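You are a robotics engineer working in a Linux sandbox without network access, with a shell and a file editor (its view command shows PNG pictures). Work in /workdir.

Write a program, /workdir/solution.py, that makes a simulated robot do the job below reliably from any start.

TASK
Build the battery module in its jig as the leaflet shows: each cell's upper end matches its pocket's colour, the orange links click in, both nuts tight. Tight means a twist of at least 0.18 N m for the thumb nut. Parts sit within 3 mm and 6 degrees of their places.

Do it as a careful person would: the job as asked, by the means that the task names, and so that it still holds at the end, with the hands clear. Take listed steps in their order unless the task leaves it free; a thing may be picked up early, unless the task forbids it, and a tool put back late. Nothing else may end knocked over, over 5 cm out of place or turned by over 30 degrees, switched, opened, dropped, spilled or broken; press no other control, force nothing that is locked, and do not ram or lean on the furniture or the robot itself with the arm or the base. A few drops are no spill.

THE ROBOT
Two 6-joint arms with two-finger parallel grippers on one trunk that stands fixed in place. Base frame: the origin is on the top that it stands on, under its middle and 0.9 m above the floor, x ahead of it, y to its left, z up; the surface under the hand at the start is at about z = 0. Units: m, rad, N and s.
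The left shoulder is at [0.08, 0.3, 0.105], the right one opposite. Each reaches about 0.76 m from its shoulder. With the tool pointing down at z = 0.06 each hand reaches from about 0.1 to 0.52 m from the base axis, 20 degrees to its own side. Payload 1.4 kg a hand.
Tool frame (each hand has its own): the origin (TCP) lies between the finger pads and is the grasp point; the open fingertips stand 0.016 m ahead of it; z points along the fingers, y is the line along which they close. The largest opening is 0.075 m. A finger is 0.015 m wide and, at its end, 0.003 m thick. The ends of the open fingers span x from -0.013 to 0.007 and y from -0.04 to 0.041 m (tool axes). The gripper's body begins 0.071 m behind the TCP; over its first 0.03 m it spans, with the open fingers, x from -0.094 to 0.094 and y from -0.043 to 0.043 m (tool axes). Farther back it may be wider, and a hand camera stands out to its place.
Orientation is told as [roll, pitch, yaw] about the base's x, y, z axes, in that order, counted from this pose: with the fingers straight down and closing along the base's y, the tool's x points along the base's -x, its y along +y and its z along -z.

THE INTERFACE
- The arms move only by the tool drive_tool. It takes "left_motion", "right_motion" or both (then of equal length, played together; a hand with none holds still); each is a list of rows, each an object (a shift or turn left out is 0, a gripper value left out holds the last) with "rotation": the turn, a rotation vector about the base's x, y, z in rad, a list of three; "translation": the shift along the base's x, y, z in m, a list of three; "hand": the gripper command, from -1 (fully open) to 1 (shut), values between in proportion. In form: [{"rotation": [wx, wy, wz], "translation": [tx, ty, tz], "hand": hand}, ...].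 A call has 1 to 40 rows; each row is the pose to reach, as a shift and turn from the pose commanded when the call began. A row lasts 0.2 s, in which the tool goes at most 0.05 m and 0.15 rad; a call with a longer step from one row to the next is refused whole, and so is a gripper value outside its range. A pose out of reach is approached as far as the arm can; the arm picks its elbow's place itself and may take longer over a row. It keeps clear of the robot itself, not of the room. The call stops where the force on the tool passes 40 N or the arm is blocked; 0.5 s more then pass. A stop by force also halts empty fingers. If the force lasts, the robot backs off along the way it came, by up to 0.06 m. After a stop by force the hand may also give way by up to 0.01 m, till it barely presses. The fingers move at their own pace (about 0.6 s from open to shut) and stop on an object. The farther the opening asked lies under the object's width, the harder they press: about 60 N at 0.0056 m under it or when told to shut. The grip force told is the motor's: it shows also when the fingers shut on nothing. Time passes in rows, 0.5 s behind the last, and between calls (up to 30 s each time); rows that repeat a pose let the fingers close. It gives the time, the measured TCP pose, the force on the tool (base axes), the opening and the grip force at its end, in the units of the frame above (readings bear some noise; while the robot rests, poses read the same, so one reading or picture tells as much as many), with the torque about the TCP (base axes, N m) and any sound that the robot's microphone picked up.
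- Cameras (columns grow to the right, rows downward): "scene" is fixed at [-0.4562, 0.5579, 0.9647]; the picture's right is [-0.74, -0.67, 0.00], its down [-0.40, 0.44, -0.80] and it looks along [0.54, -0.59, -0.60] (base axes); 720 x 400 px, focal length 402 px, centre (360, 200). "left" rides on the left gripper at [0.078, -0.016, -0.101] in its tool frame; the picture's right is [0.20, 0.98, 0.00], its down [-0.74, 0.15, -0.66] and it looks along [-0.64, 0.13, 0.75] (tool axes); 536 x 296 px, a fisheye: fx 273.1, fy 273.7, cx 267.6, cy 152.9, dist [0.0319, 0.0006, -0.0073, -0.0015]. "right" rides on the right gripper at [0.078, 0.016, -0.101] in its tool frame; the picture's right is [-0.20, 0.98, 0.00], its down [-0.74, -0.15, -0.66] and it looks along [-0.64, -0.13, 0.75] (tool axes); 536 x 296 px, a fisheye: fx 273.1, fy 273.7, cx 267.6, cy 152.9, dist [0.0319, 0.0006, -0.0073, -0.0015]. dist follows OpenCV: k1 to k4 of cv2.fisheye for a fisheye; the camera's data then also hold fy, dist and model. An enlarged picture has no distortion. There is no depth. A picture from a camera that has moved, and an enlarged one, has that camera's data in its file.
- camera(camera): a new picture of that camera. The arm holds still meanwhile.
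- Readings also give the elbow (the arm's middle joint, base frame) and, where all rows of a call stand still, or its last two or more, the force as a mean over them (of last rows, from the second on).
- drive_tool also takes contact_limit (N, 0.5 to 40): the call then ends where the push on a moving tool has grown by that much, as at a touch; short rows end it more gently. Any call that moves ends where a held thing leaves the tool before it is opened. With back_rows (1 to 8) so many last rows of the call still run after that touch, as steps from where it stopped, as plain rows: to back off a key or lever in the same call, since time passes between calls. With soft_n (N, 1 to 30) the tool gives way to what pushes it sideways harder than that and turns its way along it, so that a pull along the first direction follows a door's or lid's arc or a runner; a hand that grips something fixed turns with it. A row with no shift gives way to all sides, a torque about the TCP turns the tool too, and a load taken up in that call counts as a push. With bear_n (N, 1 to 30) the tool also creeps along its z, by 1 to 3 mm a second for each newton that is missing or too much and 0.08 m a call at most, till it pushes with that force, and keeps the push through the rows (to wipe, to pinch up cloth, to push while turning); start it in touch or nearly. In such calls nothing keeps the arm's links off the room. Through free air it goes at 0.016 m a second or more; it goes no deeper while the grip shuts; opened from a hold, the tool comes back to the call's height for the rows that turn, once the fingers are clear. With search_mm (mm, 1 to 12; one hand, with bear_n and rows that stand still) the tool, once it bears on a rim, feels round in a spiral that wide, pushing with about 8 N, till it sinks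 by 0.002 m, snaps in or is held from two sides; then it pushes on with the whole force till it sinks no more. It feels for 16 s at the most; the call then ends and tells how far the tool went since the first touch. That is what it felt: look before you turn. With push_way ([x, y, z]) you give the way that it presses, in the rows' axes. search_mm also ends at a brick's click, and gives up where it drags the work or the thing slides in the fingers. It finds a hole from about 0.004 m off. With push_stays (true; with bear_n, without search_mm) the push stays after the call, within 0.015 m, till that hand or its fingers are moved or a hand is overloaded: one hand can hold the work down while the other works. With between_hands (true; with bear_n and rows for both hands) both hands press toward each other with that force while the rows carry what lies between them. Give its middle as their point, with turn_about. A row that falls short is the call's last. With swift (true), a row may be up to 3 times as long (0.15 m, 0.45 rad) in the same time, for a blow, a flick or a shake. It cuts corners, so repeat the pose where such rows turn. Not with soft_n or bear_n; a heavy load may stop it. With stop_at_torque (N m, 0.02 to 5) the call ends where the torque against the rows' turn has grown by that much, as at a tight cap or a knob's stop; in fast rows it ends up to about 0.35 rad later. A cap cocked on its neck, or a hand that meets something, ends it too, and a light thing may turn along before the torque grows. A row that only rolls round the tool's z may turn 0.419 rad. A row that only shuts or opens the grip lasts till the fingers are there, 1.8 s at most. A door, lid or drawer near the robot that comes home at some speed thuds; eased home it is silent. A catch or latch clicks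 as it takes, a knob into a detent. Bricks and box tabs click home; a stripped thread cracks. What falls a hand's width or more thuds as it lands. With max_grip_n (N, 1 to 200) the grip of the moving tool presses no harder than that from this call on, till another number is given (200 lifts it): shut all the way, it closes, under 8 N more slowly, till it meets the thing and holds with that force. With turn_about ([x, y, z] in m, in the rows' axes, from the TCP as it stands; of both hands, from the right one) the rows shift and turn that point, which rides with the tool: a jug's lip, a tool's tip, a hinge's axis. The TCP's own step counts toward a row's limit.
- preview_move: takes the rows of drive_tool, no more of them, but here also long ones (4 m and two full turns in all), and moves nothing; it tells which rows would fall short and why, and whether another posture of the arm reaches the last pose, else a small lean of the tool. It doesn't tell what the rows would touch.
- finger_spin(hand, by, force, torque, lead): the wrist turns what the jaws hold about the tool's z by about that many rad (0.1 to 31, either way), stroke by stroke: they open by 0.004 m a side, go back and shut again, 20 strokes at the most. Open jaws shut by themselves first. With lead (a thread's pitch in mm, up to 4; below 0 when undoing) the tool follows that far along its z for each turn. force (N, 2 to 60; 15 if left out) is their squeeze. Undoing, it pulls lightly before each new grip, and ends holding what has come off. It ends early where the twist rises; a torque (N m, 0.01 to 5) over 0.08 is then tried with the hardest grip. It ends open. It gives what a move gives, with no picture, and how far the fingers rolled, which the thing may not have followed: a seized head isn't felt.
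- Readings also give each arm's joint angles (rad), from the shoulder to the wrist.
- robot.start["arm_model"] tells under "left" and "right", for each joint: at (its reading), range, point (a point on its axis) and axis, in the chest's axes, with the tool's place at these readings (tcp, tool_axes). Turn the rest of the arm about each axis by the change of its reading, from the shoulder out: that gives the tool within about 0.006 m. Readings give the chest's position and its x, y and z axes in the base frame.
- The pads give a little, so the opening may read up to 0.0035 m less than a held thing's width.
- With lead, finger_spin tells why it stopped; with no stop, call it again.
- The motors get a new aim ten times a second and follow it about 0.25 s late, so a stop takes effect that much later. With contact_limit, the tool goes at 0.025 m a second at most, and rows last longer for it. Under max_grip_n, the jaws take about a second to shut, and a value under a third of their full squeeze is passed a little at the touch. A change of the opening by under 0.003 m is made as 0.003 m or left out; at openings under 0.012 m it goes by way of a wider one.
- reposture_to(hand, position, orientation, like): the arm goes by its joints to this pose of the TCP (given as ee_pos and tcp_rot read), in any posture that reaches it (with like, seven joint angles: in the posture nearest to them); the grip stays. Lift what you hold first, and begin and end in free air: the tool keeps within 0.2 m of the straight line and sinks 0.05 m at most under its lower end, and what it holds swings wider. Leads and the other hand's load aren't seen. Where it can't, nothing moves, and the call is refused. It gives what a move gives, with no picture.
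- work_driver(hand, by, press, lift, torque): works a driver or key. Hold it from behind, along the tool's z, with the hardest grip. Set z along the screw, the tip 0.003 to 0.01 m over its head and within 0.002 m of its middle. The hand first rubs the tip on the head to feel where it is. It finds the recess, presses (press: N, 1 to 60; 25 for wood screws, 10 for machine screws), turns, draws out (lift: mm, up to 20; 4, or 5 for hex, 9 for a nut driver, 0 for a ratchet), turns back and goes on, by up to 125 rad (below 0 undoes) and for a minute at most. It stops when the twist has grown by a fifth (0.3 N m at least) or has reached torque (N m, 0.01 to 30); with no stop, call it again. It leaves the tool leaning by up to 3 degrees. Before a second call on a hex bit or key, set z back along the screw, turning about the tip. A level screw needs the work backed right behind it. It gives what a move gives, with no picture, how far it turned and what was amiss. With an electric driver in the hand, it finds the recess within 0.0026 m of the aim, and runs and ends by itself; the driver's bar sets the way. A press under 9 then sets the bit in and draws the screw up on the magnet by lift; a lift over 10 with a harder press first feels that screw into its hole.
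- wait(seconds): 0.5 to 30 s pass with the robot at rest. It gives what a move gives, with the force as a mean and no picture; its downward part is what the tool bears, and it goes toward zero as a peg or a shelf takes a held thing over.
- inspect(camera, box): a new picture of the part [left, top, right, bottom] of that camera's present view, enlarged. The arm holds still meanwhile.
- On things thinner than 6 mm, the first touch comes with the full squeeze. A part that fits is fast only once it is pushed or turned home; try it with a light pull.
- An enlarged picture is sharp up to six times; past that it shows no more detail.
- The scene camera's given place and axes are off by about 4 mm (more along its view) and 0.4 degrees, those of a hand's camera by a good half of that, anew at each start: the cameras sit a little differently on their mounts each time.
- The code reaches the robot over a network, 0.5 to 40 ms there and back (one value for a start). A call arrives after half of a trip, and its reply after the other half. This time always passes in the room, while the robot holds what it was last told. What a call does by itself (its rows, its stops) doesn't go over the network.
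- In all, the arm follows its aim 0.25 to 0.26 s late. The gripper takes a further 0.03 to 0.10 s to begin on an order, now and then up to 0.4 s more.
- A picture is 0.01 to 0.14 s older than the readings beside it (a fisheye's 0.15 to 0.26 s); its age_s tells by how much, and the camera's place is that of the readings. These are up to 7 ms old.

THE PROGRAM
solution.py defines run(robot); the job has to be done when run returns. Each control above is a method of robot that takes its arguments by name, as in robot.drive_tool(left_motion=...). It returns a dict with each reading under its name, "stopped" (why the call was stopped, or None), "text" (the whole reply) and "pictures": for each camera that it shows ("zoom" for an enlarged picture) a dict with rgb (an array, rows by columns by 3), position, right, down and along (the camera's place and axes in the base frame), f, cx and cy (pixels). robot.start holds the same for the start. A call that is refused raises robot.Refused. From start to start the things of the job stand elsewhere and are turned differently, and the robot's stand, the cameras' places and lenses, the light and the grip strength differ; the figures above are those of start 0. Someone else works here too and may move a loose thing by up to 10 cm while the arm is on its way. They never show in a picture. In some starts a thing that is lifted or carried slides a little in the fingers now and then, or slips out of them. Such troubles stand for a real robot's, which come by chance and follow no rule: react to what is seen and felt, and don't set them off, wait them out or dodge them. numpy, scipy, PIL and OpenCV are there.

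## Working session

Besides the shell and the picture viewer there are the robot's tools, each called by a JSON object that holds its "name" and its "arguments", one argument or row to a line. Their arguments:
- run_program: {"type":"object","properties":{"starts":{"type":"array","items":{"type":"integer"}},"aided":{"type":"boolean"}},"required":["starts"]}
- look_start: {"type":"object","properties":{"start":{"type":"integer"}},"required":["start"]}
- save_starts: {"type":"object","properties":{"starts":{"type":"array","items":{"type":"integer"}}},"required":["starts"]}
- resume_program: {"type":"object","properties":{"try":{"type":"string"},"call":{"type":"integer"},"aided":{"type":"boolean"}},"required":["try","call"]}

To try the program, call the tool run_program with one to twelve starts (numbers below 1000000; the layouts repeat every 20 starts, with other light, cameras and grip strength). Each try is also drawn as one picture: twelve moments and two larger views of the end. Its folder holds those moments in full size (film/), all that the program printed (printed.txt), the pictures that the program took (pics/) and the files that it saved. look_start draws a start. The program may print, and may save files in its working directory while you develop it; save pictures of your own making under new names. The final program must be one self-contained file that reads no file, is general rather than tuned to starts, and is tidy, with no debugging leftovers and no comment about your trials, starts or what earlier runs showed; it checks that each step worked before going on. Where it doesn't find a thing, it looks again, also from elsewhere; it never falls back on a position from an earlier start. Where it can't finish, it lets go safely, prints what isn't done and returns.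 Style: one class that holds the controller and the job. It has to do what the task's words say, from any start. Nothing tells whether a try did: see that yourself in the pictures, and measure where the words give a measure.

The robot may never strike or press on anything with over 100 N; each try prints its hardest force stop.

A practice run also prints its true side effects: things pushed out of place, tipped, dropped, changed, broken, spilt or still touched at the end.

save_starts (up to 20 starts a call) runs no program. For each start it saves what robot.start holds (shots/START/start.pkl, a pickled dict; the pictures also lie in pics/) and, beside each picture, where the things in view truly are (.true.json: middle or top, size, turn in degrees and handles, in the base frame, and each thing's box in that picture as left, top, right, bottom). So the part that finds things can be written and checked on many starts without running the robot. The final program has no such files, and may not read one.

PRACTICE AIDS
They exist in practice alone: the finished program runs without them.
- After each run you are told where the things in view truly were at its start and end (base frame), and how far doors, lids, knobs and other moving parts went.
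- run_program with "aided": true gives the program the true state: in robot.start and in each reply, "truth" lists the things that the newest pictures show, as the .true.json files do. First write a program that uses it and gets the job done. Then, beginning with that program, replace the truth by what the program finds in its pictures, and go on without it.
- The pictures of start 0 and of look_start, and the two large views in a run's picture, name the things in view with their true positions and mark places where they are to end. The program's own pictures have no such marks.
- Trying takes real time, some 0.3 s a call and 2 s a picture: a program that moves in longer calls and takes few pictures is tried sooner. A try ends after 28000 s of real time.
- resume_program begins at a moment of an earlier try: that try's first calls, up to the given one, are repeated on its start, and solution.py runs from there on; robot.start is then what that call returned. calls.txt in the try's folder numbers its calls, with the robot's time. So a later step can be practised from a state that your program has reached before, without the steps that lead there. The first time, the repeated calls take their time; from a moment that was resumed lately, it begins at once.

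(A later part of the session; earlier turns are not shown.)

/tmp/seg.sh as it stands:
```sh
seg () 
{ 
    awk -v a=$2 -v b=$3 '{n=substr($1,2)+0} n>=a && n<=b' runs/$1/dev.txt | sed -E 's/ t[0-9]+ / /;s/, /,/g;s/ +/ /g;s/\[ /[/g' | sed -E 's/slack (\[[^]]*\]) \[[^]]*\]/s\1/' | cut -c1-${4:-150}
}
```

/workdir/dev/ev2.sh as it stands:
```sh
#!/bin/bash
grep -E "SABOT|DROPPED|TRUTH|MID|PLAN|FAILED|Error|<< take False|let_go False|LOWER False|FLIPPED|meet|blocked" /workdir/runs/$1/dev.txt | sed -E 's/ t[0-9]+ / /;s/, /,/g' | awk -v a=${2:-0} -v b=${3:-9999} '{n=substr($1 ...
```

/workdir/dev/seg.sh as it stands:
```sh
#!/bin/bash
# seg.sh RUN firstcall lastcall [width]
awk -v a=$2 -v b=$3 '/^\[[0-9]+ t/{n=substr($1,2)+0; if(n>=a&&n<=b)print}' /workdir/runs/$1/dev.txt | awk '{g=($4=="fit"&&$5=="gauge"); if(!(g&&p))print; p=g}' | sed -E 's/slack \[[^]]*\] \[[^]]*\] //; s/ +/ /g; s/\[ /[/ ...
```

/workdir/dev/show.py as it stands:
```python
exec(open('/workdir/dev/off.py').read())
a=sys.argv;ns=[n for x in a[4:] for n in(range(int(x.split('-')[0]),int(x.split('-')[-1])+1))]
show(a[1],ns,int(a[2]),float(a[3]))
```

{"name": "run_program", "arguments": {
  "starts": [3,10,28,33],
  "aided": true
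}}

```text
start 3: the program ran to its end; ended at 1812 s after 1193 calls; force stops 0; side effects: none; picture: runs/045_start3/film.png
truly, at the start (base frame, m): module cell middle [0.284, 0.401, 0.045], turned -90.0 degrees; module cell middle [0.284, 0.329, 0.045], turned -90.0 degrees; module cell middle [0.284, 0.365, 0.045], turned -90.0 degrees; module cell middle [0.284, 0.293, 0.045], turned -90.0 degrees; module cell middle [0.284, 0.257, 0.045], turned -90.0 degrees; module cell middle [0.328, 0.401, 0.045], turned -90.0 degrees; module cell middle [0.328, 0.329, 0.045], turned -90.0 degrees; module cell middle [0.328, 0.365, 0.045], turned -90.0 degrees; module cell middle [0.328, 0.293, 0.045], turned -90.0 degrees; module cell middle [0.328, 0.257, 0.045], turned -90.0 degrees; upper cell holder middle [0.356, 0.127, 0.018], turned -90.0 degrees; protection board middle [0.386, 0.329, 0.023], turned -90.0 degrees; module lid middle [0.382, -0.214, 0.026], turned -90.0 degrees; cell link middle [0.286, -0.132, 0.019], turned -90.0 degrees; cell link middle [0.286, -0.17, 0.019], turned -90.0 degrees; cell link middle [0.286, -0.208, 0.019], turned -90.0 degrees
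truly, at the end (base frame, m): module cell middle [0.273, 0.155, 0.05], turned -90.0 degrees; module cell middle [0.273, 0.071, 0.05], turned -120.0 degrees; module cell middle [0.272, 0.099, 0.05], turned -46.0 degrees; module cell middle [0.24, 0.156, 0.05], turned -91.0 degrees; module cell middle [0.24, 0.071, 0.05], turned -89.0 degrees; module cell middle [0.273, 0.183, 0.05], turned -90.0 degrees; module cell middle [0.24, 0.183, 0.05], turned -90.0 degrees; module cell middle [0.273, 0.127, 0.05], turned -91.0 degrees; module cell middle [0.24, 0.128, 0.05], turned -90.0 degrees; module cell middle [0.239, 0.1, 0.05], turned -75.0 degrees; upper cell holder middle [0.256, 0.127, 0.08], turned -90.0 degrees; protection board middle [0.256, 0.127, 0.097], turned -90.0 degrees; module lid middle [0.256, 0.128, 0.099], turned -90.0 degrees; thumb nut middle [0.256, 0.045, 0.119], turned 124.0 degrees; thumb nut middle [0.256, 0.209, 0.119], turned -91.0 degrees; wheel hub bearing middle [0.32, -0.47, 0.041], slid to 0.0 (shut 0.0, open 0.007)
truly, parts that move: wheel hub bearing slides from 0 (shut) to 7 (open) mm: 0 at the start, 0 to 0 on the way, 0 at the end
link 77; link 69; link 68; lid 65; b nut 246; b nut 176; cpu 77 pics 264

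start 10: the program ran to its end; ended at 1766 s after 1174 calls; force stops 0; side effects: none; picture: runs/045_start10/film.png
truly, at the start (base frame, m): module cell middle [0.284, 0.401, 0.045], turned -90.0 degrees; module cell middle [0.284, 0.329, 0.045], turned -90.0 degrees; module cell middle [0.284, 0.365, 0.045], turned -90.0 degrees; module cell middle [0.284, 0.293, 0.045], turned -90.0 degrees; module cell middle [0.284, 0.257, 0.045], turned -90.0 degrees; module cell middle [0.328, 0.401, 0.045], turned -90.0 degrees; module cell middle [0.328, 0.329, 0.045], turned -90.0 degrees; module cell middle [0.328, 0.365, 0.045], turned -90.0 degrees; module cell middle [0.328, 0.293, 0.045], turned -90.0 degrees; module cell middle [0.328, 0.257, 0.045], turned -90.0 degrees; upper cell holder middle [0.356, 0.127, 0.018], turned -90.0 degrees; protection board middle [0.386, 0.329, 0.023], turned -90.0 degrees; module lid middle [0.382, -0.214, 0.026], turned -90.0 degrees; cell link middle [0.286, -0.132, 0.019], turned -90.0 degrees; cell link middle [0.286, -0.17, 0.019], turned -90.0 degrees; cell link middle [0.286, -0.208, 0.019], turned -90.0 degrees
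truly, at the end (base frame, m): module cell middle [0.273, 0.155, 0.05], turned -89.0 degrees; module cell middle [0.273, 0.071, 0.05], turned -120.0 degrees; module cell middle [0.273, 0.099, 0.05], turned -44.0 degrees; module cell middle [0.239, 0.155, 0.05], turned -89.0 degrees; module cell middle [0.239, 0.071, 0.05], turned -79.0 degrees; module cell middle [0.273, 0.183, 0.05], turned -92.0 degrees; module cell middle [0.24, 0.183, 0.05], turned -90.0 degrees; module cell middle [0.273, 0.127, 0.05], turned -92.0 degrees; module cell middle [0.24, 0.127, 0.05], turned -90.0 degrees; module cell middle [0.239, 0.099, 0.05], turned -82.0 degrees; upper cell holder middle [0.257, 0.128, 0.08], turned -90.0 degrees; protection board middle [0.256, 0.128, 0.097], turned -90.0 degrees; module lid middle [0.256, 0.128, 0.099], turned -90.0 degrees; thumb nut middle [0.256, 0.045, 0.119], turned -73.0 degrees; wheel hub bearing middle [0.32, -0.47, 0.041], slid to 0.0 (shut 0.0, open 0.007); wheel hub middle [0.32, -0.47, 0.019], turned 0.0 degrees
truly, parts that move: wheel hub bearing slides from 0 (shut) to 7 (open) mm: 0 at the start, 0 to 0 on the way, 0 at the end
link 75; link 86; link 52; link 99; b nut 174; b nut 186; cpu 80 pics 250

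start 28: the program ran to its end; ended at 2370 s after 1647 calls; force stops 2, the hardest at 41 N; side effects: none; picture: runs/045_start28/film.png
truly, at the start (base frame, m): module cell middle [0.284, 0.401, 0.045], turned -90.0 degrees; module cell middle [0.284, 0.329, 0.045], turned -90.0 degrees; module cell middle [0.284, 0.365, 0.045], turned -90.0 degrees; module cell middle [0.284, 0.293, 0.045], turned -90.0 degrees; module cell middle [0.284, 0.257, 0.045], turned -90.0 degrees; module cell middle [0.328, 0.401, 0.045], turned -90.0 degrees; module cell middle [0.328, 0.329, 0.045], turned -90.0 degrees; module cell middle [0.328, 0.365, 0.045], turned -90.0 degrees; module cell middle [0.328, 0.293, 0.045], turned -90.0 degrees; module cell middle [0.328, 0.257, 0.045], turned -90.0 degrees; upper cell holder middle [0.356, 0.127, 0.018], turned -90.0 degrees; protection board middle [0.386, 0.329, 0.023], turned -90.0 degrees; module lid middle [0.382, -0.214, 0.026], turned -90.0 degrees; cell link middle [0.286, -0.132, 0.019], turned -90.0 degrees; cell link middle [0.286, -0.17, 0.019], turned -90.0 degrees; cell link middle [0.286, -0.208, 0.019], turned -90.0 degrees
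truly, at the end (base frame, m): module cell middle [0.273, 0.155, 0.05], turned -89.0 degrees; module cell middle [0.272, 0.07, 0.05], turned -120.0 degrees; module cell middle [0.272, 0.098, 0.05], turned -45.0 degrees; module cell middle [0.24, 0.155, 0.05], turned -89.0 degrees; module cell middle [0.24, 0.071, 0.05], turned -90.0 degrees; module cell middle [0.273, 0.183, 0.05], turned -89.0 degrees; module cell middle [0.24, 0.183, 0.05], turned -91.0 degrees; module cell middle [0.273, 0.127, 0.05], turned -90.0 degrees; module cell middle [0.24, 0.127, 0.05], turned -92.0 degrees; module cell middle [0.24, 0.099, 0.05], turned -2.0 degrees; upper cell holder middle [0.256, 0.127, 0.08], turned -91.0 degrees; protection board middle [0.256, 0.126, 0.097], turned -91.0 degrees; module lid middle [0.256, 0.126, 0.099], turned -90.0 degrees; thumb nut middle [0.256, 0.045, 0.119], turned -177.0 degrees; wheel hub bearing middle [0.32, -0.47, 0.041], slid to 0.0 (shut 0.0, open 0.007); wheel hub middle [0.32, -0.47, 0.019], turned 0.0 degrees
truly, parts that move: wheel hub bearing slides from 0 (shut) to 7 (open) mm: 0 at the start, 0 to 0 on the way, 0 at the end
link 74; link 80; link 440; link 139; link 189; b nut 155; b nut 155; cpu 110 pics 353

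start 33: the program ran to its end; ended at 1697 s after 1107 calls; force stops 0; side effects: none; picture: runs/045_start33/film.png
truly, at the start (base frame, m): module cell middle [0.284, 0.401, 0.045], turned -90.0 degrees; module cell middle [0.284, 0.329, 0.045], turned -90.0 degrees; module cell middle [0.284, 0.365, 0.045], turned -90.0 degrees; module cell middle [0.284, 0.293, 0.045], turned -90.0 degrees; module cell middle [0.284, 0.257, 0.045], turned -90.0 degrees; module cell middle [0.328, 0.401, 0.045], turned -90.0 degrees; module cell middle [0.328, 0.329, 0.045], turned -90.0 degrees; module cell middle [0.328, 0.365, 0.045], turned -90.0 degrees; module cell middle [0.328, 0.293, 0.045], turned -90.0 degrees; module cell middle [0.328, 0.257, 0.045], turned -90.0 degrees; upper cell holder middle [0.356, 0.127, 0.018], turned -90.0 degrees; protection board middle [0.386, 0.329, 0.023], turned -90.0 degrees; module lid middle [0.382, -0.214, 0.026], turned -90.0 degrees; cell link middle [0.286, -0.132, 0.019], turned -90.0 degrees; cell link middle [0.286, -0.17, 0.019], turned -90.0 degrees; cell link middle [0.286, -0.208, 0.019], turned -90.0 degrees
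truly, at the end (base frame, m): module cell middle [0.272, 0.156, 0.05], turned -103.0 degrees; module cell middle [0.272, 0.072, 0.05], turned -121.0 degrees; module cell middle [0.273, 0.1, 0.05], turned -47.0 degrees; module cell middle [0.24, 0.155, 0.05], turned -104.0 degrees; module cell middle [0.239, 0.071, 0.05], turned -24.0 degrees; module cell middle [0.273, 0.184, 0.05], turned -95.0 degrees; module cell middle [0.24, 0.184, 0.05], turned -92.0 degrees; module cell middle [0.273, 0.128, 0.05], turned -84.0 degrees; module cell middle [0.239, 0.127, 0.05], turned -92.0 degrees; module cell middle [0.24, 0.1, 0.05], turned -75.0 degrees; upper cell holder middle [0.256, 0.128, 0.08], turned -90.0 degrees; protection board middle [0.256, 0.128, 0.097], turned -90.0 degrees; module lid middle [0.256, 0.128, 0.099], turned -90.0 degrees; thumb nut middle [0.256, 0.045, 0.119], turned -73.0 degrees; thumb nut middle [0.256, 0.209, 0.119], turned 163.0 degrees; wheel hub bearing middle [0.32, -0.47, 0.041], slid to 0.0 (shut 0.0, open 0.007)
truly, parts that move: wheel hub bearing slides from 0 (shut) to 7 (open) mm: 0 at the start, 0 to 0 on the way, 0 at the end
link 69; link 65; link 66; link 48; link 90; b nut 170; b nut 155; cpu 80 pics 248
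```

```bash
cd /workdir; grep -h AUDIT runs/045_*/dev.txt | cut -c1-700; dev/ev2.sh 045_start28 560 1400 170 | grep -v "MID\|TRUTH" | head -90
```

```text
[1172 t1761 p250] AUDIT end [0.26 0.13] boar(0,1,74;-90,0) cell(-16,0,5;-90,0) cell(-16,56,5;-89,0) cell(-17,-28,5;-82,180) cell(-17,-56,5;-79,0) cell(-17,28,5;-89,180) cell(17,-28,5;-44,0) cell(17,-56,5;-120,180) cell(17,0,5;-92,180) cell(17,28,5;-89,0) cell(17,56,5;-92,180) hold(1,1,62;-90,0) lid(0,1,74;-90,0) link(0,-27,71;-90,0) link(1,1,71;-90,0) link(1,29,71;-90,0)
[1645 t2365 p353] AUDIT end [0.26 0.13] boar(0,-1,74;-91,0) cell(-16,-28,5;-2,180) cell(-16,-56,5;-90,0) cell(-16,0,5;-92,0) cell(-16,28,5;-89,180) cell(-16,56,5;-91,0) cell(16,-29,5;-45,0) cell(16,-57,5;-120,180) cell(17,0,5;-90,180) cell(17,28,5;-89,0) cell(17,56,5;-89,180) hold(0,0,62;-91,0) lid(0,-1,74;-90,0) link(-1,-28,71;90,0) link(-1,-56,71;-90,0) link(0,0,71;-90,0)
[1192 t1808 p264] AUDIT end [0.26 0.13] boar(0,0,74;-90,0) cell(-16,-56,5;-89,0) cell(-16,1,5;-90,0) cell(-16,29,5;-91,180) cell(-16,56,5;-90,0) cell(-17,-27,5;-75,180) cell(16,-28,5;-46,0) cell(17,-56,5;-120,180) cell(17,0,5;-91,180) cell(17,28,5;-90,0) cell(17,56,5;-90,180) hold(-1,0,62;-90,0) lid(0,1,74;-90,0) link(-1,-28,71;-90,0) link(-1,-56,71;-90,0) link(-1,0,71;-90,0)
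[1105 t1692 p248] AUDIT end [0.26 0.13] boar(0,1,74;-90,0) cell(-16,-27,5;-75,180) cell(-16,28,5;-104,180) cell(-16,57,5;-92,0) cell(-17,-56,5;-24,0) cell(-17,0,5;-92,0) cell(16,-55,5;-121,180) cell(16,29,5;-103,0) cell(17,-27,5;-47,0) cell(17,1,5;-84,180) cell(17,57,5;-95,180) hold(0,1,62;-90,0) lid(0,1,74;-90,0) link(0,-27,71;-90,0) link(0,-55,71;-90,0) link(0,1,71;-90,0)
[598 p142] PLAN link [258,131,84,0,0,2] ('left',[258,131,104,0,0,-88],()) 0.0
[602 p145] << take False
[602 p145] PLAN link [257,107,31,-110,-2,2] None 1.6
[602 p145] PLAN ROOM None
[604 p146] PLAN link [259,132,83,0,3,2] ('left',[260,132,104,-3,0,-88],()) 0.0
[664 p159] PLAN link [258,130,84,0,0,-1] ('left',[258,130,104,0,0,-91],()) 0.0
[732 p172] PLAN link [291,-239,23,90,0,0] ('right',[291,-247,35,0,0,90],([249,-67,22,90,0,-96],[241,-66,34,0,0,-6],4)) 1.8
[736 p173] << take False
[736 p173] PLAN link [257,130,84,0,0,0] ('left',[257,130,104,0,0,-90],()) 0.0
[796 p185] PLAN link [257,132,84,0,0,-1] ('left',[257,132,104,0,0,-91],()) 0.0
[857 p197] PLAN link [256,130,84,0,0,-1] ('left',[256,130,104,0,0,-91],()) 0.0
[946 p216] SABOTAGE link 0 5 insert_link
[948 p216] DROPPED {'link'} [242. -74. 142.]
[994 p223] PLAN link [256,158,83,0,0,1] ('left',[256,158,104,0,0,-89],()) 0.0
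[1066 p238] SABOTAGE link 8 13 set_down
[1068 p238] DROPPED {'link'} [240. -70. 127.]
[1129 p250] PLAN link [257,186,84,0,0,0] ('left',[257,186,104,0,0,90],()) 0.0
[1188 p262] PLAN link [256,186,83,0,0,0] ('left',[256,186,104,0,0,90],()) 0.0
[1343 p301] SABOTAGE thumb nut 4 9 set_down
[1345 p301] DROPPED {'thumb nut','link'} [250. -61.  51.]
```

```bash
cd /workdir; . /tmp/seg.sh; seg 045_start28 572 612 210; grep -n "snap\|stopped\|Stopped\|40 N" runs/045_start28/dev.txt | cut -c1-260 | head -30
```

```text
[572 p139] l 6 [239.1 -70. 59.3] [-0.5 0.1 -150.9] s[1. -0.2 3.9] F [0.9,-0.2,-0.1] w 51.2 28.5 
[572 p139] << take True
[572 p139] >> insert_link
[573 p139] l 5 [238.3 -69.6 120.2] [-0.6 0.1 -151.2] s[0.8 -0.4 0.3] F [0.3,0.7,-0.6] w 51.2 28.9 
[574 p139] l 11 [256.8 130.3 137.2] [-0. 0.1 -89.9] s[0.8 0.4 -0.6] F [0.5,0.2,-0.3] w 51.2 29.6 
[575 p139] l 4 [257.1 130.3 110.1] [0. 0. -89.7] s[0.5 0.3 -0.2] F [1.0,-0.1,-0.8] w 51.2 29.0 
[576 p140] fit gauge 31 0.53 d [-0.4 -0.6 -1. ] [1.6 1.3 0.5]
[576 p140] fit refine_base 124 1.0 d [-0. 0.3 -0.2] [0.1 0. 0.2]
[577 p140] l 3 [257.7 135.7 114.7] [0.4 -4.4 -89.5] s[-0. 0.9 1. ] F [0.7,0.0,1.1] w 51.2 28.9 
[578 p140] l 2 [257.2 137. 115.1] [0.1 -5.2 -89.3] s[0.3 0.5 1.4] F [-0.2,-0.4,-0.2] w 51.2 29.0 
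[579 p141] fit gauge 47 0.8 d [0. 0.6 1. ] [-0.7 -0.1 -0.1]
[579 p141] fit refine_base 121 0.98 d [-0.3 -0.8 -0. ] [-0. 0. -0.1]
[580 p141] l 2 [257.2 135.8 114.6] [-0.1 -4.6 -89.4] s[0.5 -0.4 1.5] F [-0.3,1.5,-0.6] w 51.2 29.2 
[581 p141] l 2 [257.9 134.9 114.9] [-0.2 -4.1 -89. ] s[-0. -0.5 1.3] F [0.4,2.0,-1.1] w 51.2 28.9 
[582 p141] l 6 [258. 134.3 106. ] [-0. -4.2 -89.4] s[-0.7 0.6 -0.4] F [0.3,-0.3,-0.4] w 51.2 29.0 
[582 p141] LOWER True ('link',np.float64(-2.6))
[582 p141] >> let_go
[583 p141] l 2 [258. 134.5 106. ] [-0. -4.2 -89.3] s[-0.7 0.3 -0.4] F [0.3,-0.5,0.3] w 66.2 0.1 
[584 p141] l 6 [258. 134.8 134.8] [-0. -4.2 -89.3] s[-0.1 -0.3 1.3] F [-0.6,1.3,-0.5] w 66.2 0.0 
[585 p142] fit track 63 0.79 d [0.8 1.2 -0.3] [0. -0. 1.]
[585 p142] << let_go True
[585 p142] >> press_link link
[586 p142] l 16 [258.4 130.9 135.8] [-0. 0.2 1.2] s[-0.3 0.2 1.4] F [0.6,-0.9,1.1] w 0.0 0.0 
[587 p142] l 4 [258.9 131.8 116.5] [-0. 0.2 1.4] s[-0.8 -0.7 0.7] F [0.4,-1.1,0.1] w 0.0 0.0 
[588 p142] l 4 [258.8 131.2 113.9] [-0.1 0.1 1.4] s[-0.7 -0.2 -1.7] F [0.5,-1.4,1.8] w 0.0 0.0 
[589 p142] l 6 [258.3 130.9 112.9] [-0.6 -0.7 1.2] s[-0.2 0.1 -0.7] F [2.4,-0.5,10.0] w 0.0 0.4 {'bear_n': 12} 
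[590 p142] l 6 [257.9 130.8 112.5] [-1.5 -1.4 1.2] s[0.2 0.2 -0.4] F [1.8,0.4,18.2] w 0.0 0.2 {'bear_n': 20} 
[591 p142] l 6 [257.5 130.8 111.9] [-2. -2. 1.2] s[0.6 0.2 0.2] F [1.8,1.5,23.2] w 0.0 0.5 {'bear_n': 25} 
[592 p142] l 6 [256.4 131.5 108.3] [-2.2 -2.2 1.2] s[1.8 -0.5 3.8] F [1.4,1.4,26.6] w 0.0 0.7 {'bear_n': 30} 
[593 p142] l 5 [256.1 131.6 107.7] [-2.4 -2.3 1.2] s[2. -0.6 0.3] F [2.0,2.1,30.3] w 0.0 0.6 
[594 p142] l 5 [256.1 131.5 107.5] [-2.5 -2.4 1.2] s[2. -0.5 -3.5] F [2.3,1.5,33.4] w 0.0 0.4 
[595 p142] l 5 [256.2 131.4 107.3] [-2.7 -2.4 1.2] s[2. -0.4 -7.3] F [2.7,1.7,36.3] w 0.0 0.7 
[596 p142] l 6 [258. 130.4 113.2] [-1.5 -0.8 1.3] s[0.1 0.6 33.9] F [-1.9,3.1,2.9] w 0.0 0.5 
[597 p142] l 6 [258.1 130.8 137.6] [1.3 0.8 1.7] s[0. 0.3 9.7] F [-0.3,0.9,-0.2] w 0.0 0.0 
[598 p142] l 3 [258.4 131.3 144.8] [0.9 0.3 1.8] s[-0.3 -0.2 2.4] F [-0.1,-0.8,-1.3] w 0.0 0.1 
[598 p142] << press_link False
[598 p142] << insert_link False
[598 p142] >> survey 
[598 p142] << survey 
[598 p142] TRUTH [([258,133,91],-89,12)]
[598 p142] MID [258. 131. 90.]
[598 p142] PLAN link [258,131,84,0,0,2] ('left',[258,131,104,0,0,-88],()) 0.0
[598 p142] >> shift link left
[598 p142] >> take left link
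[599 p142] l 16 [258.2 130.4 169.9] [-0.4 -0.1 -88.3] s[-0.2 0.7 -1.9] F [0.5,-0.2,0.1] w 75.0 0.0 
[601 p144] fit scrutinise 71 0.89 d [-0.1 0.1 -1.3] [3.1 0.1 0.1]
[602 p145] fit scrutinise 59 0.79 d [-0.5 0.3 0.3] [-0.7 -1.4 0.6]
[602 p145] noticed lin(257,107,19)ASTRAY[110,2,-178] lin(257,107,19)ASTRAY[110,2,-178]
[602 p145] << take False
[602 p145] << shift 
[602 p145] >> survey 
[602 p145] << survey 
[602 p145] TRUTH [([258,133,91],-89,12)]
[602 p145] MID [257. 113. 29.]
[602 p145] PLAN link [257,107,31,-110,-2,2] None 1.6
[602 p145] PLAN ROOM None
[602 p145] >> survey 
[603 p145] l 15 [262.3 124. 167.3] [-0.3 0.1 -0.7] s[0.7 -0.1 0.7] F [1.3,-1.4,1.1] w 75.0 0.1 
[604 p146] noticed lin(259,132,71)ASTRAY[0,3,2]
[604 p146] << survey 
[604 p146] TRUTH [([258,133,91],-89,12)]
[604 p146] MID [259. 132. 90.]
[604 p146] PLAN link [259,132,83,0,3,2] ('left',[260,132,104,-3,0,-88],()) 0.0
[604 p146] >> shift link left
[604 p146] >> take left link
[605 p146] l 15 [259.8 132.4 168.1] [-0.2 0.1 -87.8] s[0.2 -0.5 -0.1] F [-0.1,-0.2,-0.3] w 75.0 0.0 
[606 p147] noticed 
[607 p148] fit track 79 0.99 d [-1.7 0.5 1.8] [8. -2.4 -1.3]
[608 p148] l 4 [258.1 125. 144. ] [-0.6 7.3 -89.2] s[-0.3 -0.4 -1.2] F [0.4,0.6,0.1] w 60.0 0.1 
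[609 p149] fit track 68 0.85 d [-0.5 1.1 0. ] [0. -0. -0.1]
[610 p149] l 4 [256.8 127.7 121.7] [-0.7 7.6 -89.1] s[0.4 0.9 -0.7] F [1.6,-0.3,0.2] w 60.0 0.1 
[611 p150] fit track 71 0.89 d [0.4 0.3 -0.1] [0. -0. 0.2]
[612 p150] l 4 [256.8 130.2 106.5] [-0.7 7.5 -89. ] s[0.6 0.8 -1.5] F [0.8,-1.4,1.1] w 60.0 0.0 
515:[392 t499 p103]     l 6 [258.7  73.2 110.7] [-2.1 -1.4  0.8] slack [0.5 0.8 1.2] [2.1 1.5 0.1] F [1.8, -0.3, 16.8]  w 0.0 4.9 {'bear_n': 20}  ['heard: snap']
622:[472 t612 p119]     l 6 [256.7 100.  110.5] [-2.1 -1.4  0.4] slack [1.6 1.6 1.4] [2.1 1.4 0.2] F [2.2, -0.9, 17.5]  w 0.0 5.9 {'bear_n': 20}  ['heard: snap']
1243:[912 t1196 p208]     l 6 [254.4 128.3 110. ] [-2.2 -2.1 -0.2] slack [1.7 0.2 1.8] [2.2 2.1 0.3] F [1.7, 3.4, 22.7]  w 0.0 6.7 {'bear_n': 25}  ['heard: snap']
1429:[1051 t1389 p235]     l 6 [255.2 155.4 110.3] [-1.  -1.7  0.5] slack [1.5 0.3 1.4] [1.  1.7 0.1] F [2.4, 1.1, 18.5]  w 0.0 5.3 {'bear_n': 20}  ['heard: snap']
1530:[1127 t1493 p250]     l 5 [249.6 187.7 114.3] [-1.8 -1.9 -0.7] slack [0. 0. 0.] [0. 0. 0.] F [0.8, 0.4, 5.4]  w 0.0 0.1  stopped in row 5 (left hand): the force on the tool passed its limit at 41 N (the readings are from after the stop); the commanded pos
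1612:[1186 t1575 p262]     l 5 [248.7 188.2 114.2] [-1.7 -1.8 -0.2] slack [0. 0. 0.] [0. 0. 0.] F [1.6, -0.1, 4.9]  w 0.0 0.0  stopped in row 5 (left hand): the force on the tool passed its limit at 40 N (the readings are from after the stop); the commanded po
1689:[1240 t1649 p274]     l 6 [256.4 184.9 109.8] [-1.3 -2.1  2.7] slack [ 0.5 -0.   1.5] [ 1.2  2.2 -0.2] F [2.8, 2.3, 23.6]  w 0.0 5.3 {'bear_n': 25}  ['heard: snap']
```

```bash
cd /workdir; . /tmp/seg.sh; for r in 045_start28 045_start3; do echo $r; awk '/>> insert_link/{p=1} /<< insert_link/{p=0} p' runs/$r/dev.txt | grep -E "gauge|track|LOWER|<< press_link|bear_n': 12" | sed -E 's/ t[0-9]+ / /; s/ +/ /g; s/slack.*F/F/' | cut -c1-110; done | head -120
```

```text
045_start28
[369 p100] fit track 76 0.95 d [-1.1 0.8 0.7] [-0. -0. 0.]
[371 p101] fit track 75 0.94 d [-0. 0.1 0.1] [-0. -0. 0.2]
[381 p102] fit gauge 43 0.74 d [ 0.1 -0.2 0.1] [ 0. -0.6 0.1]
[383 p102] LOWER True ('link', np.float64(-1.2))
[386 p103] fit track 72 0.9 d [ 1.2 -0.2 -1.2] [0. 0. 0.5]
[391 p103] l 6 [258.9 73. 112.5] [-1.2 -0.8 0.8] F [2.6, -2.6, 10.7] w 0.0 5.5 {'bear_n': 12} 
[394 p103] << press_link True
[461 p118] fit gauge 41 0.71 d [ 0.1 -0.1 0.3] [-0.3 -0.6 -0.3]
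[464 p118] LOWER True ('link', np.float64(-0.3))
[467 p119] fit track 77 0.96 d [ 1.1 -0.5 -0.7] [-0. 0. 0.3]
[471 p119] l 6 [257.5 99.8 112.4] [-0.9 -0.6 0.4] F [2.7, -1.6, 10.5] w 0.0 6.7 {'bear_n': 12} 
[474 p119] << press_link True
[514 p128] fit gauge 34 0.59 d [-0.3 -1.7 -0.2] [1.4 1.4 0.6]
[516 p129] fit gauge 48 0.8 d [-0.1 -0.1 0.1] [-1.2 0. 0.1]
[521 p129] LOWER True ('link', np.float64(-1.5))
[524 p130] fit track 49 0.61 d [ 0.1 1.3 -0.2] [ 0. -0. -1.1]
[529 p130] l 6 [257.5 131.8 113.3] [-0.5 -0.8 -0.7] F [2.0, -0.7, 10.2] w 0.0 5.3 {'bear_n': 12} 
[538 p130] << press_link False
[576 p140] fit gauge 31 0.53 d [-0.4 -0.6 -1. ] [1.6 1.3 0.5]
[579 p141] fit gauge 47 0.8 d [0. 0.6 1. ] [-0.7 -0.1 -0.1]
[582 p141] LOWER True ('link', np.float64(-2.6))
[585 p142] fit track 63 0.79 d [ 0.8 1.2 -0.3] [ 0. -0. 1.]
[589 p142] l 6 [258.3 130.9 112.9] [-0.6 -0.7 1.2] F [2.4, -0.5, 10.0] w 0.0 0.4 {'bear_n': 12} 
[598 p142] << press_link False
[642 p157] fit gauge 33 0.57 d [-0.2 -0.8 0.1] [0. 0.6 0.4]
[645 p158] fit gauge 49 0.82 d [-0. -0. 0.3] [-0.8 -0. -0.2]
[648 p158] LOWER True ('link', np.float64(-1.7))
[651 p159] fit track 58 0.72 d [ 0. 0.5 -0.3] [ 0. -0. -1.2]
[655 p159] l 6 [257.5 130.1 113. ] [-0.5 -0.7 -0.8] F [3.2, -2.0, 10.8] w 0.0 5.2 {'bear_n': 12} 
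[664 p159] << press_link False
[707 p170] fit gauge 34 0.59 d [-0.1 -0. 0. ] [-0.5 0.1 0. ]
[712 p171] fit gauge 49 0.83 d [ 0. -0. 0.2] [-0.5 -0.1 -0. ]
[716 p171] LOWER True ('link', np.float64(-1.4))
[719 p172] fit track 49 0.61 d [-0.8 0.7 -0.2] [ 0. -0. -1.1]
[723 p172] l 6 [255.2 129.8 113. ] [-0.4 -0.8 -0.9] F [3.6, -1.3, 11.0] w 0.0 6.6 {'bear_n': 12} 
[732 p172] << press_link False
[774 p183] fit gauge 32 0.54 d [-0.3 -0.4 -0.9] [1.5 1.6 1.1]
[776 p184] fit gauge 46 0.77 d [-0. 0.4 0.9] [-0.9 -0.1 -0. ]
[779 p184] LOWER True ('link', np.float64(-2.5))
[782 p185] fit track 57 0.71 d [ 0.5 2.2 -0.3] [ 0. -0. -1.2]
[787 p185] l 6 [256.5 131.8 113.2] [-0.8 -1.1 -0.6] F [0.9, -0.6, 12.1] w 0.0 37.9 {'bear_n': 12} 
[796 p185] << press_link False
[833 p195] fit gauge 32 0.56 d [-0.4 -1.7 -0.1] [1.1 1.7 0.9]
[838 p196] fit gauge 46 0.82 d [0. 0.1 0.5] [-0.9 0.1 0. ]
[841 p196] LOWER True ('link', np.float64(-1.9))
[844 p197] fit track 64 0.8 d [ 0. 0.7 -0.3] [ 0. -0. -1.4]
[848 p197] l 6 [255.3 130.4 113.2] [-0.5 -0.5 -1.1] F [3.0, -2.0, 11.1] w 0.0 4.9 {'bear_n': 12} 
[857 p197] << press_link False
[899 p207] fit gauge 35 0.59 d [-0.3 -0.4 -0.5] [0.9 1.4 0.8]
[903 p207] LOWER True ('link', np.float64(-0.7))
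[906 p208] fit track 69 0.86 d [ 0.2 -0.5 -0.6] [-0. 0. -0.2]
[910 p208] l 6 [254.9 128.3 112.3] [-0.9 -1.2 -0.3] F [0.8, -0.6, 10.6] w 0.0 6.9 {'bear_n': 12} 
[914 p208] << press_link True
[958 p219] fit track 75 0.94 d [0. 0.7 1.2] [-0. -0. -0.1]
[962 p220] fit track 78 0.97 d [ 0.2 0.4 -0.2] [ 0. -0. 0.1]
[971 p221] fit gauge 36 0.62 d [-0. 0. -0.5] [0.5 0.5 0.2]
[973 p222] fit gauge 50 0.85 d [ 0. -0.5 0. ] [-2.2 -0. 0.1]
[978 p222] LOWER True ('link', np.float64(-0.5))
[981 p223] fit track 56 0.7 d [ 0.2 -0.2 -0.3] [ 0. -0. 0.5]
[985 p223] l 6 [256. 156.9 112.9] [-0.5 -1. 0.9] F [3.1, -0.6, 11.9] w 0.0 6.3 {'bear_n': 12} 
[994 p223] << press_link False
[1037 p233] fit gauge 28 0.5 d [-0.3 -1.6 0. ] [1.8 1.4 0.9]
[1040 p234] fit gauge 48 0.86 d [-0. -0.4 -0.3] [-1.1 0.3 0.1]
[1043 p234] LOWER True ('link', np.float64(0.3))
[1046 p235] fit track 71 0.89 d [-0.7 -1.7 -0.6] [0. 0. 0.2]
[1050 p235] l 6 [255.7 155.6 112.2] [-0.4 -1. 0.5] F [3.1, -1.1, 11.7] w 0.0 4.8 {'bear_n': 12} 
[1053 p235] << press_link True
[1108 p248] fit gauge 33 0.56 d [-0.3 0. -0.6] [0.9 1.3 0.9]
[1111 p249] fit gauge 50 0.83 d [0. 0. 0.2] [-0.9 -0. 0. ]
[1114 p249] LOWER True ('link', np.float64(-0.9))
[1117 p250] fit track 60 0.75 d [0.9 0.8 0.2] [ 0. -0. -0.9]
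[1121 p250] l 6 [257.5 185.7 112.9] [-0.4 -0.6 -0.5] F [2.1, -1.8, 11.1] w 0.0 5.5 {'bear_n': 12} 
[1129 p250] << press_link False
[1168 p260] fit gauge 29 0.5 d [-0.4 0. -0.7] [1.3 1.3 0.5]
[1171 p261] fit gauge 48 0.8 d [0. 0.1 0.1] [0.5 0. 0.2]
[1173 p261] LOWER True ('link', np.float64(-1.2))
[1176 p262] fit track 64 0.8 d [ 0.7 -0. 0.1] [ 0. -0. -0.6]
[1180 p262] l 6 [255.8 185.8 112.8] [-0.4 -1. -0.2] F [2.4, -1.0, 12.2] w 0.0 6.0 {'bear_n': 12} 
[1188 p262] << press_link False
[1224 p272] fit gauge 32 0.54 d [-0.3 -0.4 -0.8] [1.2 1.4 0.9]
[1227 p273] fit gauge 46 0.79 d [ 0. -0.2 0.3] [-1.9 0.1 0.1]
[1230 p273] LOWER True ('link', np.float64(-1.1))
[1233 p274] fit track 55 0.69 d [ 1.1 0.2 -0.7] [0. 0. 2.5]
[1238 p274] l 6 [257. 184.5 111.9] [-0.6 -1. 2.7] F [3.5, -0.1, 12.7] w 0.0 4.6 {'bear_n': 12} 
[1242 p274] << press_link True
045_start3
[400 p102] fit gauge 56 0.95 d [ 0. -0.7 -0. ] [ 1.3 -0.4 0.2]
[404 p102] LOWER True ('link', np.float64(-0.4))
[407 p103] fit track 68 0.85 d [ 0.9 -1.3 -1.3] [ 0. 0. -0.]
[412 p103] l 6 [244.7 64.3 112.3] [-1. -0.5 -0.2] F [2.3, -2.4, 11.0] w 0.0 45.2 {'bear_n': 12} 
[418 p103] << press_link True
[459 p112] fit gauge 55 0.96 d [ 0.1 -0.9 0.7] [ 0.3 -0.1 0.3]
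[461 p112] LOWER True ('link', np.float64(-0.9))
[464 p113] fit track 68 0.85 d [ 1.8 -0.3 -0.7] [-0. 0. 0.5]
[468 p113] l 6 [246.3 92.6 112.2] [-1.2 -0.9 0.3] F [0.5, -0.1, 10.9] w 0.0 5.4 {'bear_n': 12} 
[472 p113] << press_link True
[528 p126] fit gauge 54 0.93 d [ 0.1 0.3 -0.4] [ 0.1 -0.3 0.4]
[530 p126] LOWER True ('link', np.float64(-0.7))
[533 p127] fit track 68 0.85 d [-0.2 -0.4 -1. ] [-0. 0. -0.2]
[537 p127] l 6 [243.2 122. 111.9] [-0.9 -0.7 -0.3] F [1.3, -0.5, 9.8] w 0.0 4.2 {'bear_n': 12} 
[541 p127] << press_link True
[595 p140] fit gauge 55 0.95 d [ 0. 0.1 -1. ] [-2.5 0.1 0.1]
[599 p140] LOWER True ('link', np.float64(0.4))
[602 p141] fit track 73 0.91 d [ 0.2 -1. -0.3] [-0. 0. -0.4]
[606 p141] l 6 [244.9 151.2 111.7] [-0.9 -0.5 0.1] F [3.3, -1.3, 11.2] w 0.0 5.5 {'bear_n': 12} 
[609 p141] << press_link True
[650 p150] fit gauge 54 0.92 d [ 0.1 -0.6 0.4] [-0.2 -0.4 0.4]
[653 p150] LOWER True ('link', np.float64(-0.5))
[656 p151] fit track 66 0.82 d [ 0.6 -0.3 -0.6] [-0. 0. -0.]
[662 p151] l 6 [246.6 179.1 111.4] [-0.8 -0.7 0.2] F [2.0, -0.9, 12.5] w 0.0 3.0 {'bear_n': 12} 
[665 p151] << press_link True
```

```bash
cd /workdir; python3 dev/show.py 045_start28 3 0.8 139 140 141 142 145 157; sed -n '/^def link_look/,/^def /p;/^def new_kind/,/^KIT/p' src/core.py | head -70
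```

```text
def link_look(eye):
    body = outline(*(oblong_edge(25.9, 9.3, z, ORANGE, (20, 10)) for z in (11.8, 3.9)), eye)
    if eye[2] > 0.3 * np.linalg.norm(eye):
        return np.vstack([oblong_edge(18, 3, 13, -RED, (8, 2)), body])
    contacts = np.vstack([round_edge([x, 0], 0, 7.6, ANY) for x in (-16.5, 16.5)])
    return np.vstack([contacts[facing(contacts, eye) | (eye[2] < 0)], body])


def board_look(eye):
```

View /tmp/m.png

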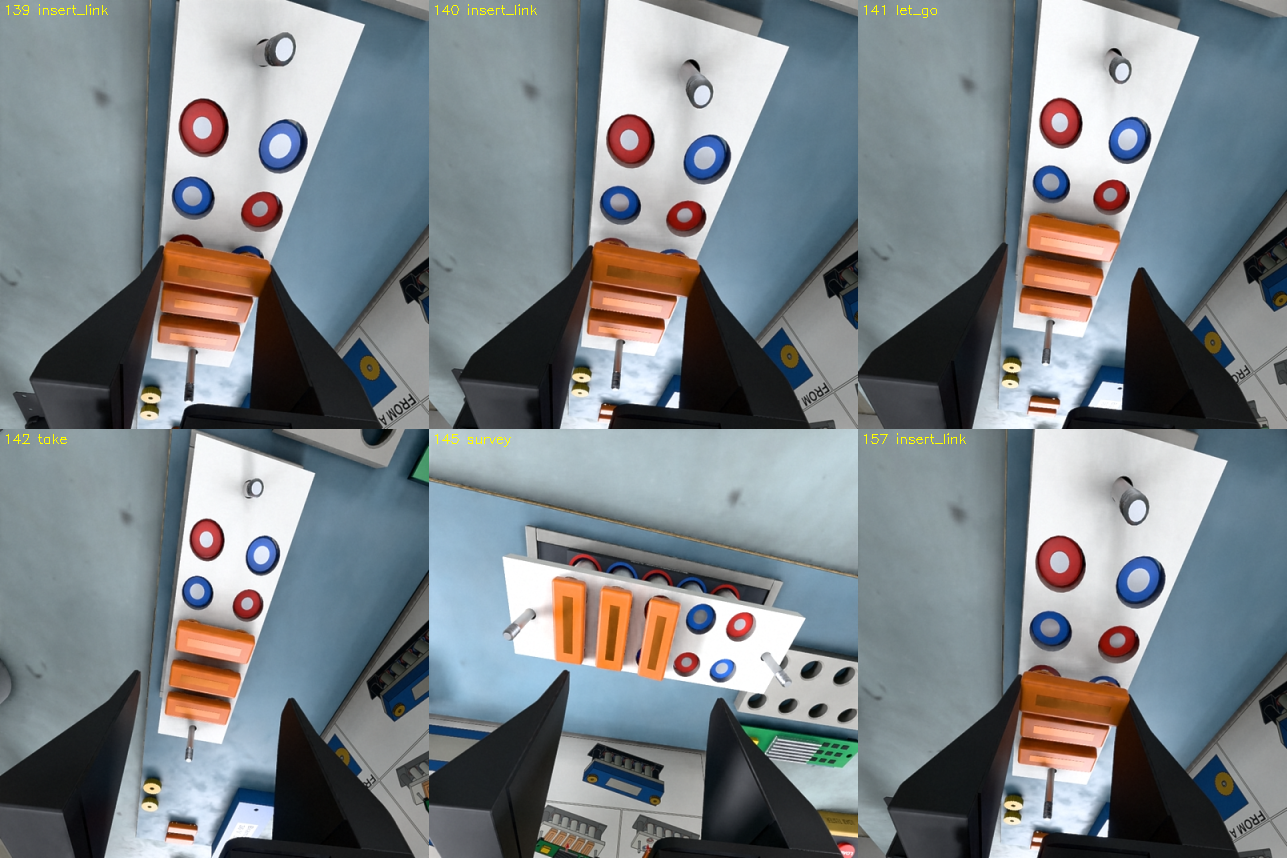

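```bash
cd /workdir; cat dev/offj.py; sed -n 1,93p src/devtail.py | grep -n "pickle\|def " | head -30; sed -n '/^def new_kind\|^def kind/,/^KIT/p' src/core.py | head -5; grep -n "^LINK\|^NUT\|^KIT\|^RED_CELL\|^HOLDER\|^BOARD\|^LID" -A1 src/core.py; sed -n '/^def outline/,/^def base_look/p' src/core.py | head -40
```

```text
exec(open('/workdir/dev/off.py').read().replace("exec(open('/workdir/src/ctl.py').read())","exec(open('/workdir/src/ctl.py').read()+open('/workdir/src/job.py').read())"))
def restore(path,n):
    st=pickle.load(open('/workdir/runs/'+path,'rb'));K={k.name:k for k,_ in KIT}
    s=ModuleBuilder.__new__(ModuleBuilder)
    def dec(p): return None if p is None else SimpleNamespace(**dict(p,kind=K[p['kind']]))
    s.arms={h:SimpleNamespace(**{'rests':1,**a,'held':dec(a['held'])}) for h,a in st['arms'].items()};s.base=st['base'];s.loose=[dec(p) for p in st['loose']];s.fitted=[dec(p) for p in st['fitted']];vars(s).update(st['rest'])
    s.readings=V(path.split('/')[0],n).read
    return s
def P(T): return np.r_[T[:3,3],Rotation.from_matrix(T[:3,:3]).as_euler('xyz')/DEG].round(1)
3:import pickle, time, traceback, os
5:def PP(T): return np.r_[T[:3,3],Rotation.from_matrix(T[:3,:3]).as_euler('xyz')/DEG].round().astype(int).tolist()
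7:    def __init__(s, robot):
11:            def __getattr__(w,name):
13:                def call(**k):
22:    def say(s,*a): print(f'[{s.ncall} t{s.readings["clock"]:.0f} p{len(s.log)}]',*a,file=s.f,flush=True)
23:    def new_view(s,hand,picture):
26:        pickle.dump(dict(h=hand,jpg=cv2.imencode('.png',picture['rgb'])[1],focal=v.focal,centre=v.centre,camera=v.camera,hand=v.hand,hidden=np.packbits(v.hidden),tag=s.tag,truth=s.truth,base=s.base,call=s.ncall,
29:    def drive(s,hand,changes,opening=None,**o):
37:    def checkpoint(s,name):
38:        def enc(p): return None if p is None else dict(vars(p),kind=p.kind.name)
41:        pickle.dump(st,open(f'ck_{name}.pkl','wb'))
42:    def restore(s,path):
43:        st=pickle.load(open(path,'rb'));K={k.name:k for k,_ in KIT}
44:        def dec(p): return None if p is None else SimpleNamespace(**dict(p,kind=K[p['kind']]))
48:    def new_arm(s,hand):
50:    def calibrate_arm(s,h,v,T):
53:    def notice(s,v):
55:    def plan_recovery(s,part):
57:def _wrap(name):
58:    def w(s,*a,**k):
65:def fit(view,look,guess,freedom,*a):
73:def devrun(robot,steps):
78:    pickle.dump((b.fits,b.moves),open('fits.pkl','wb'));print('cpu',round(time.process_time()-t),'pics',len(b.log))
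80:def tr(b,tag,*ws):
83:def spin(b,h,**k):
86:def nuts(b):
89:def nuts(b):
92:def tq(b,h): 
def kind(name, look, colour, hues, size, face, span, grip, sure=0.68, whole_look=None):
    """A kind of part.

    Its coloured face lies at height face. It is span wide where the TCP takes it, at height grip.
    A picture shows it if more than the share sure of its edge points agree.
43:LINK_SEAT, HOLDER_TOP, LID_TOP, THREAD_TOP = 72.0, 74.0, 100.5, 106.0
44-
--
294:RED_CELL = kind("red cell", cell_look(RED), RED, (-25, 14), (18, 18, CELL), 63, 18, 61, whole_look=cell_look(RED, BLUE))
295-BLUE_CELL = kind("blue cell", cell_look(BLUE), BLUE, (190, 245), (18, 18, CELL), 63, 18, 61, whole_look=cell_look(BLUE, RED))
296:HOLDER = kind("upper holder", holder_look, BRIGHT, None, (60, 190, 12), 12, 60, 18)
297:LINK = kind("link", link_look, ORANGE, (11, 40), (52, 19, 13), 9, 52, 20.5, sure=0.6)
298:BOARD = kind("protection board", board_look, GREEN, (100, 180), (44, 176, 22), 13, 34, 30.5, sure=0.6)
299:LID = kind("lid", lid_look, BLUE, (190, 245), (60, 190, 26.5), 20, 60, 20)
300:NUT = kind("thumb nut", nut_look, YELLOW, (31, 68), (26, 26, 13), 10, 25, 19)
301-SLEEVE = kind("cell sleeve", None, BRIGHT, None, (15, 15, CELL - 2 * CAP), 30, 18, 0)
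302:KIT = [(RED_CELL, 5), (BLUE_CELL, 5), (HOLDER, 1), (LINK, 5), (BOARD, 1), (LID, 1), (NUT, 2)]
303-KINDS = [kind for kind, _ in KIT]
def outline(top, bottom, eye):
    """The outline that the edges of a straight body's two ends give it, from any side."""
    rows = []
    for edges, up in ((top, 1), (bottom, -1)):
        edges = edges[facing(edges, eye) != (up * (eye[2] - edges[:, 2]) > 0)]
        edges[:, 8] = up
        rows.append(edges)
    return np.vstack(rows)


def rod_edge(xy, low, high, radius, eye, colour, count=8):
    """The two sides of an upright cylinder as seen from the eye."""
    sight = eye[:2] - xy
    turn = np.arccos(min(1, radius / np.linalg.norm(sight)))
    sides = []
    for angle in np.arctan2(sight[1], sight[0]) + np.array([-turn, turn]):
        out = np.array([np.cos(angle), np.sin(angle), 0])
        sides.append(line_edge(np.r_[xy, low] + radius * out, np.r_[xy, high] + radius * out, out, colour, count))
    return np.vstack(sides)


def rod_points(xy, low, high, radius):
    return np.vstack([round_edge(xy, z, radius, BRIGHT, 12)[:, :3] for z in (low, high)])


def finger_look(eye):
    edges = []
    for side in (-1, 1):
        front = np.c_[FINGER[:, 1], side * (WIDEST / 2 + FINGER[:, 2]), FINGER[:, 0]]
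        back = np.c_[np.full(len(FINGER), FINGER_BACK), side * (WIDEST / 2 + FINGER[:, 3]), FINGER[:, 0]]
        for i in range(6):
            edges += [line_edge(front[i], front[i + 1], [0, -side, 0], -BRIGHT, 5),
                      line_edge(back[i], back[i + 1], [0, side, 0], -BRIGHT, 5)]
        edges.append(line_edge(back[0] - [0, side * 1.4, 0], back[0] - [0, side * 0.5, 0], [0, 0, -1], -BRIGHT, 4))
    return np.vstack(edges)


def base_look(eye):
```

```bash
cd /workdir; cat dev/off.py | head -50; sed -n 23,28p src/devtail.py | cut -c1-330
```

```text
import pickle,sys,time
exec(open('/workdir/src/core.py').read());exec(open('/workdir/src/ctl.py').read())
np.set_printoptions(precision=2,suppress=True,linewidth=170)
def load(s,run='005'):
    L,st=pickle.load(open(f'/workdir/runs/{run}_start{s}/log.pkl','rb'))
    S=pickle.load(open(f'/workdir/shots/{s}/start.pkl','rb'))
    return ModuleBuilder(SimpleNamespace(start=S)),L
def vw(b,l): b.readings=l['read'];return b.new_view(l['h'],l['pic'])
def draw(view,items=(),sc=1.,mask=False,gam=1):
    im=(255*(np.clip(view.rgb[...,::-1],0,255)/255)**gam).astype(np.uint8)
    if mask:im[view.hidden>0]=im[view.hidden>0]//2+np.uint8([60,0,60])
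    im=cv2.resize(im,None,fx=sc,fy=sc,interpolation=cv2.INTER_CUBIC if sc>1 else cv2.INTER_AREA)
    for look,T in items:
        P=look(apply(inverse(T),view.camera[:3,3]))[:,:3] if callable(look) else look
        for u in project(view,apply(T,P)):
            if np.abs(u).max()<3000: cv2.circle(im,tuple(np.round(((u+.5)*sc-.5)*16).astype(int)),12,(0,255,0),-1,cv2.LINE_AA,4)
    return im
def grid(ims,cols,out='/tmp/m.png'):
    ims=list(ims)+[np.zeros_like(ims[0])]*(-len(ims)%cols);cv2.imwrite(out,np.vstack([np.hstack(ims[i:i+cols]) for i in range(0,len(ims),cols)]))
def V(run,n):
    import glob
    d=pickle.load(open(sorted(glob.glob(f'/workdir/runs/{run}*'))[0]+f'/v/{n}.pkl','rb'));raw=cv2.imdecode(d['jpg'],1)
    v=SimpleNamespace(**d);v.raw=raw;v.rgb=cv2.GaussianBlur(raw.astype(np.float32),(0,0),.7);v.inward=inverse(v.camera);v.hidden=np.unpackbits(d['hidden'])[:raw.shape[0]*raw.shape[1]].reshape(raw.shape[:2]);return v
def show(run,ns,cols,sc=.7,gam=1,out='/tmp/m.png'):
    ims=[]
    for n in ns:
        v=V(run,n);v.rgb=v.raw;im=draw(v,sc=sc,gam=gam);cv2.putText(im,f'{n} {v.tag}',(3,14),0,.45,(0,255,255),1);ims.append(im)
    grid(ims,cols,out)
def bundle(views,model,par,T0,free,sig=(.5,.5,.4,.1*DEG,.1*DEG,.2*DEG),Ws=(12,8,5,3,2,2),thr=None):
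    par=dict(par);n=len(free);x=np.r_[[par[k] for k in free],np.zeros(3+6*len(views))]
    def un(x):
        g=SimpleNamespace(**dict(par,**dict(zip(free,x))));T=T0@pose(x[n:n+2],x[n+2])
        return g,[T@from_twist(x[n+3+6*j:][:6]) for j in range(len(views))]
    for W in Ws:
        g,Ts=un(x);ms=[]
        for v,T in zip(views,Ts):
            eye=apply(inverse(T),v.camera[:3,3]);E=model(g,eye);k=in_sight(v,project(v,apply(T,E[:,:3])));P,q,nn,ok=match_edges(v,E,T,W);ms.append((eye,np.where(k)[0][ok],q[ok],nn[ok]))
        def f(x):
            g,Ts=un(x);r=np.concatenate([((project(v,apply(T,model(g,eye)[i,:3]))-q)*nn).sum(1) for v,T,(eye,i,q,nn) in zip(views,Ts,ms)]);c=W/6
            return np.r_[np.sign(r)*c*np.sqrt(np.log1p((r/c)**2)),(x[n+3:].reshape(-1,6)/sig).ravel()*.5,(x[:n]-[par[k] for k in free])*.02]
        r=least_squares(f,x,x_scale=np.r_[np.ones(n),1,1,.02,np.tile(sig,len(views))],max_nfev=8);x=r.x
    g,Ts=un(x);print({k:round(float(v),2) for k,v in zip(free,x)},'pos',(T0@pose(x[n:n+2]))[:2,3],'med',np.median(np.abs(r.fun)).round(2))
    return g,Ts
def rect(v,T,hx,hy,z,ppm=4):
    x,y=np.meshgrid(np.arange(hx,-hx,-1/ppm),np.arange(hy,-hy,-1/ppm),indexing='ij');uv=project(v,apply(T,np.stack([x,y,0*x+z],-1))).astype(np.float32)
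    return cv2.remap(v.raw[...,::-1].copy(),uv[...,0],uv[...,1],cv2.INTER_CUBIC)
import os; os.system('rm -f /tmp/m.png')
def overlay(run,n,k,T,fr=LYING,half=(110,110),sc=2,look=None,ws=(10,6,3,2)):
    v=V(run,n) if isinstance(run,str) else run;look=look or k.look;f=fit(v,look,T,fr,ws)
    E=look(apply(inverse(f.pose),v.camera[:3,3]));P,q,nn,ok=match_edges(v,E,f.pose,2);u=project(v,apply(f.pose,P));miss=np.abs(((u-q)*nn).sum(1))
    def new_view(s,hand,picture):
        v=super().new_view(hand,picture)
        n=len(s.log); s.log.append(n); os.makedirs('v',exist_ok=True)
        pickle.dump(dict(h=hand,jpg=cv2.imencode('.png',picture['rgb'])[1],focal=v.focal,centre=v.centre,camera=v.camera,hand=v.hand,hidden=np.packbits(v.hidden),tag=s.tag,truth=s.truth,base=s.base,call=s.ncall,
            read={k:x for k,x in s.readings.items() if k not in('pictures','arm_model','truth')}),open(f'v/{n}.pkl','wb'))
        return v
```

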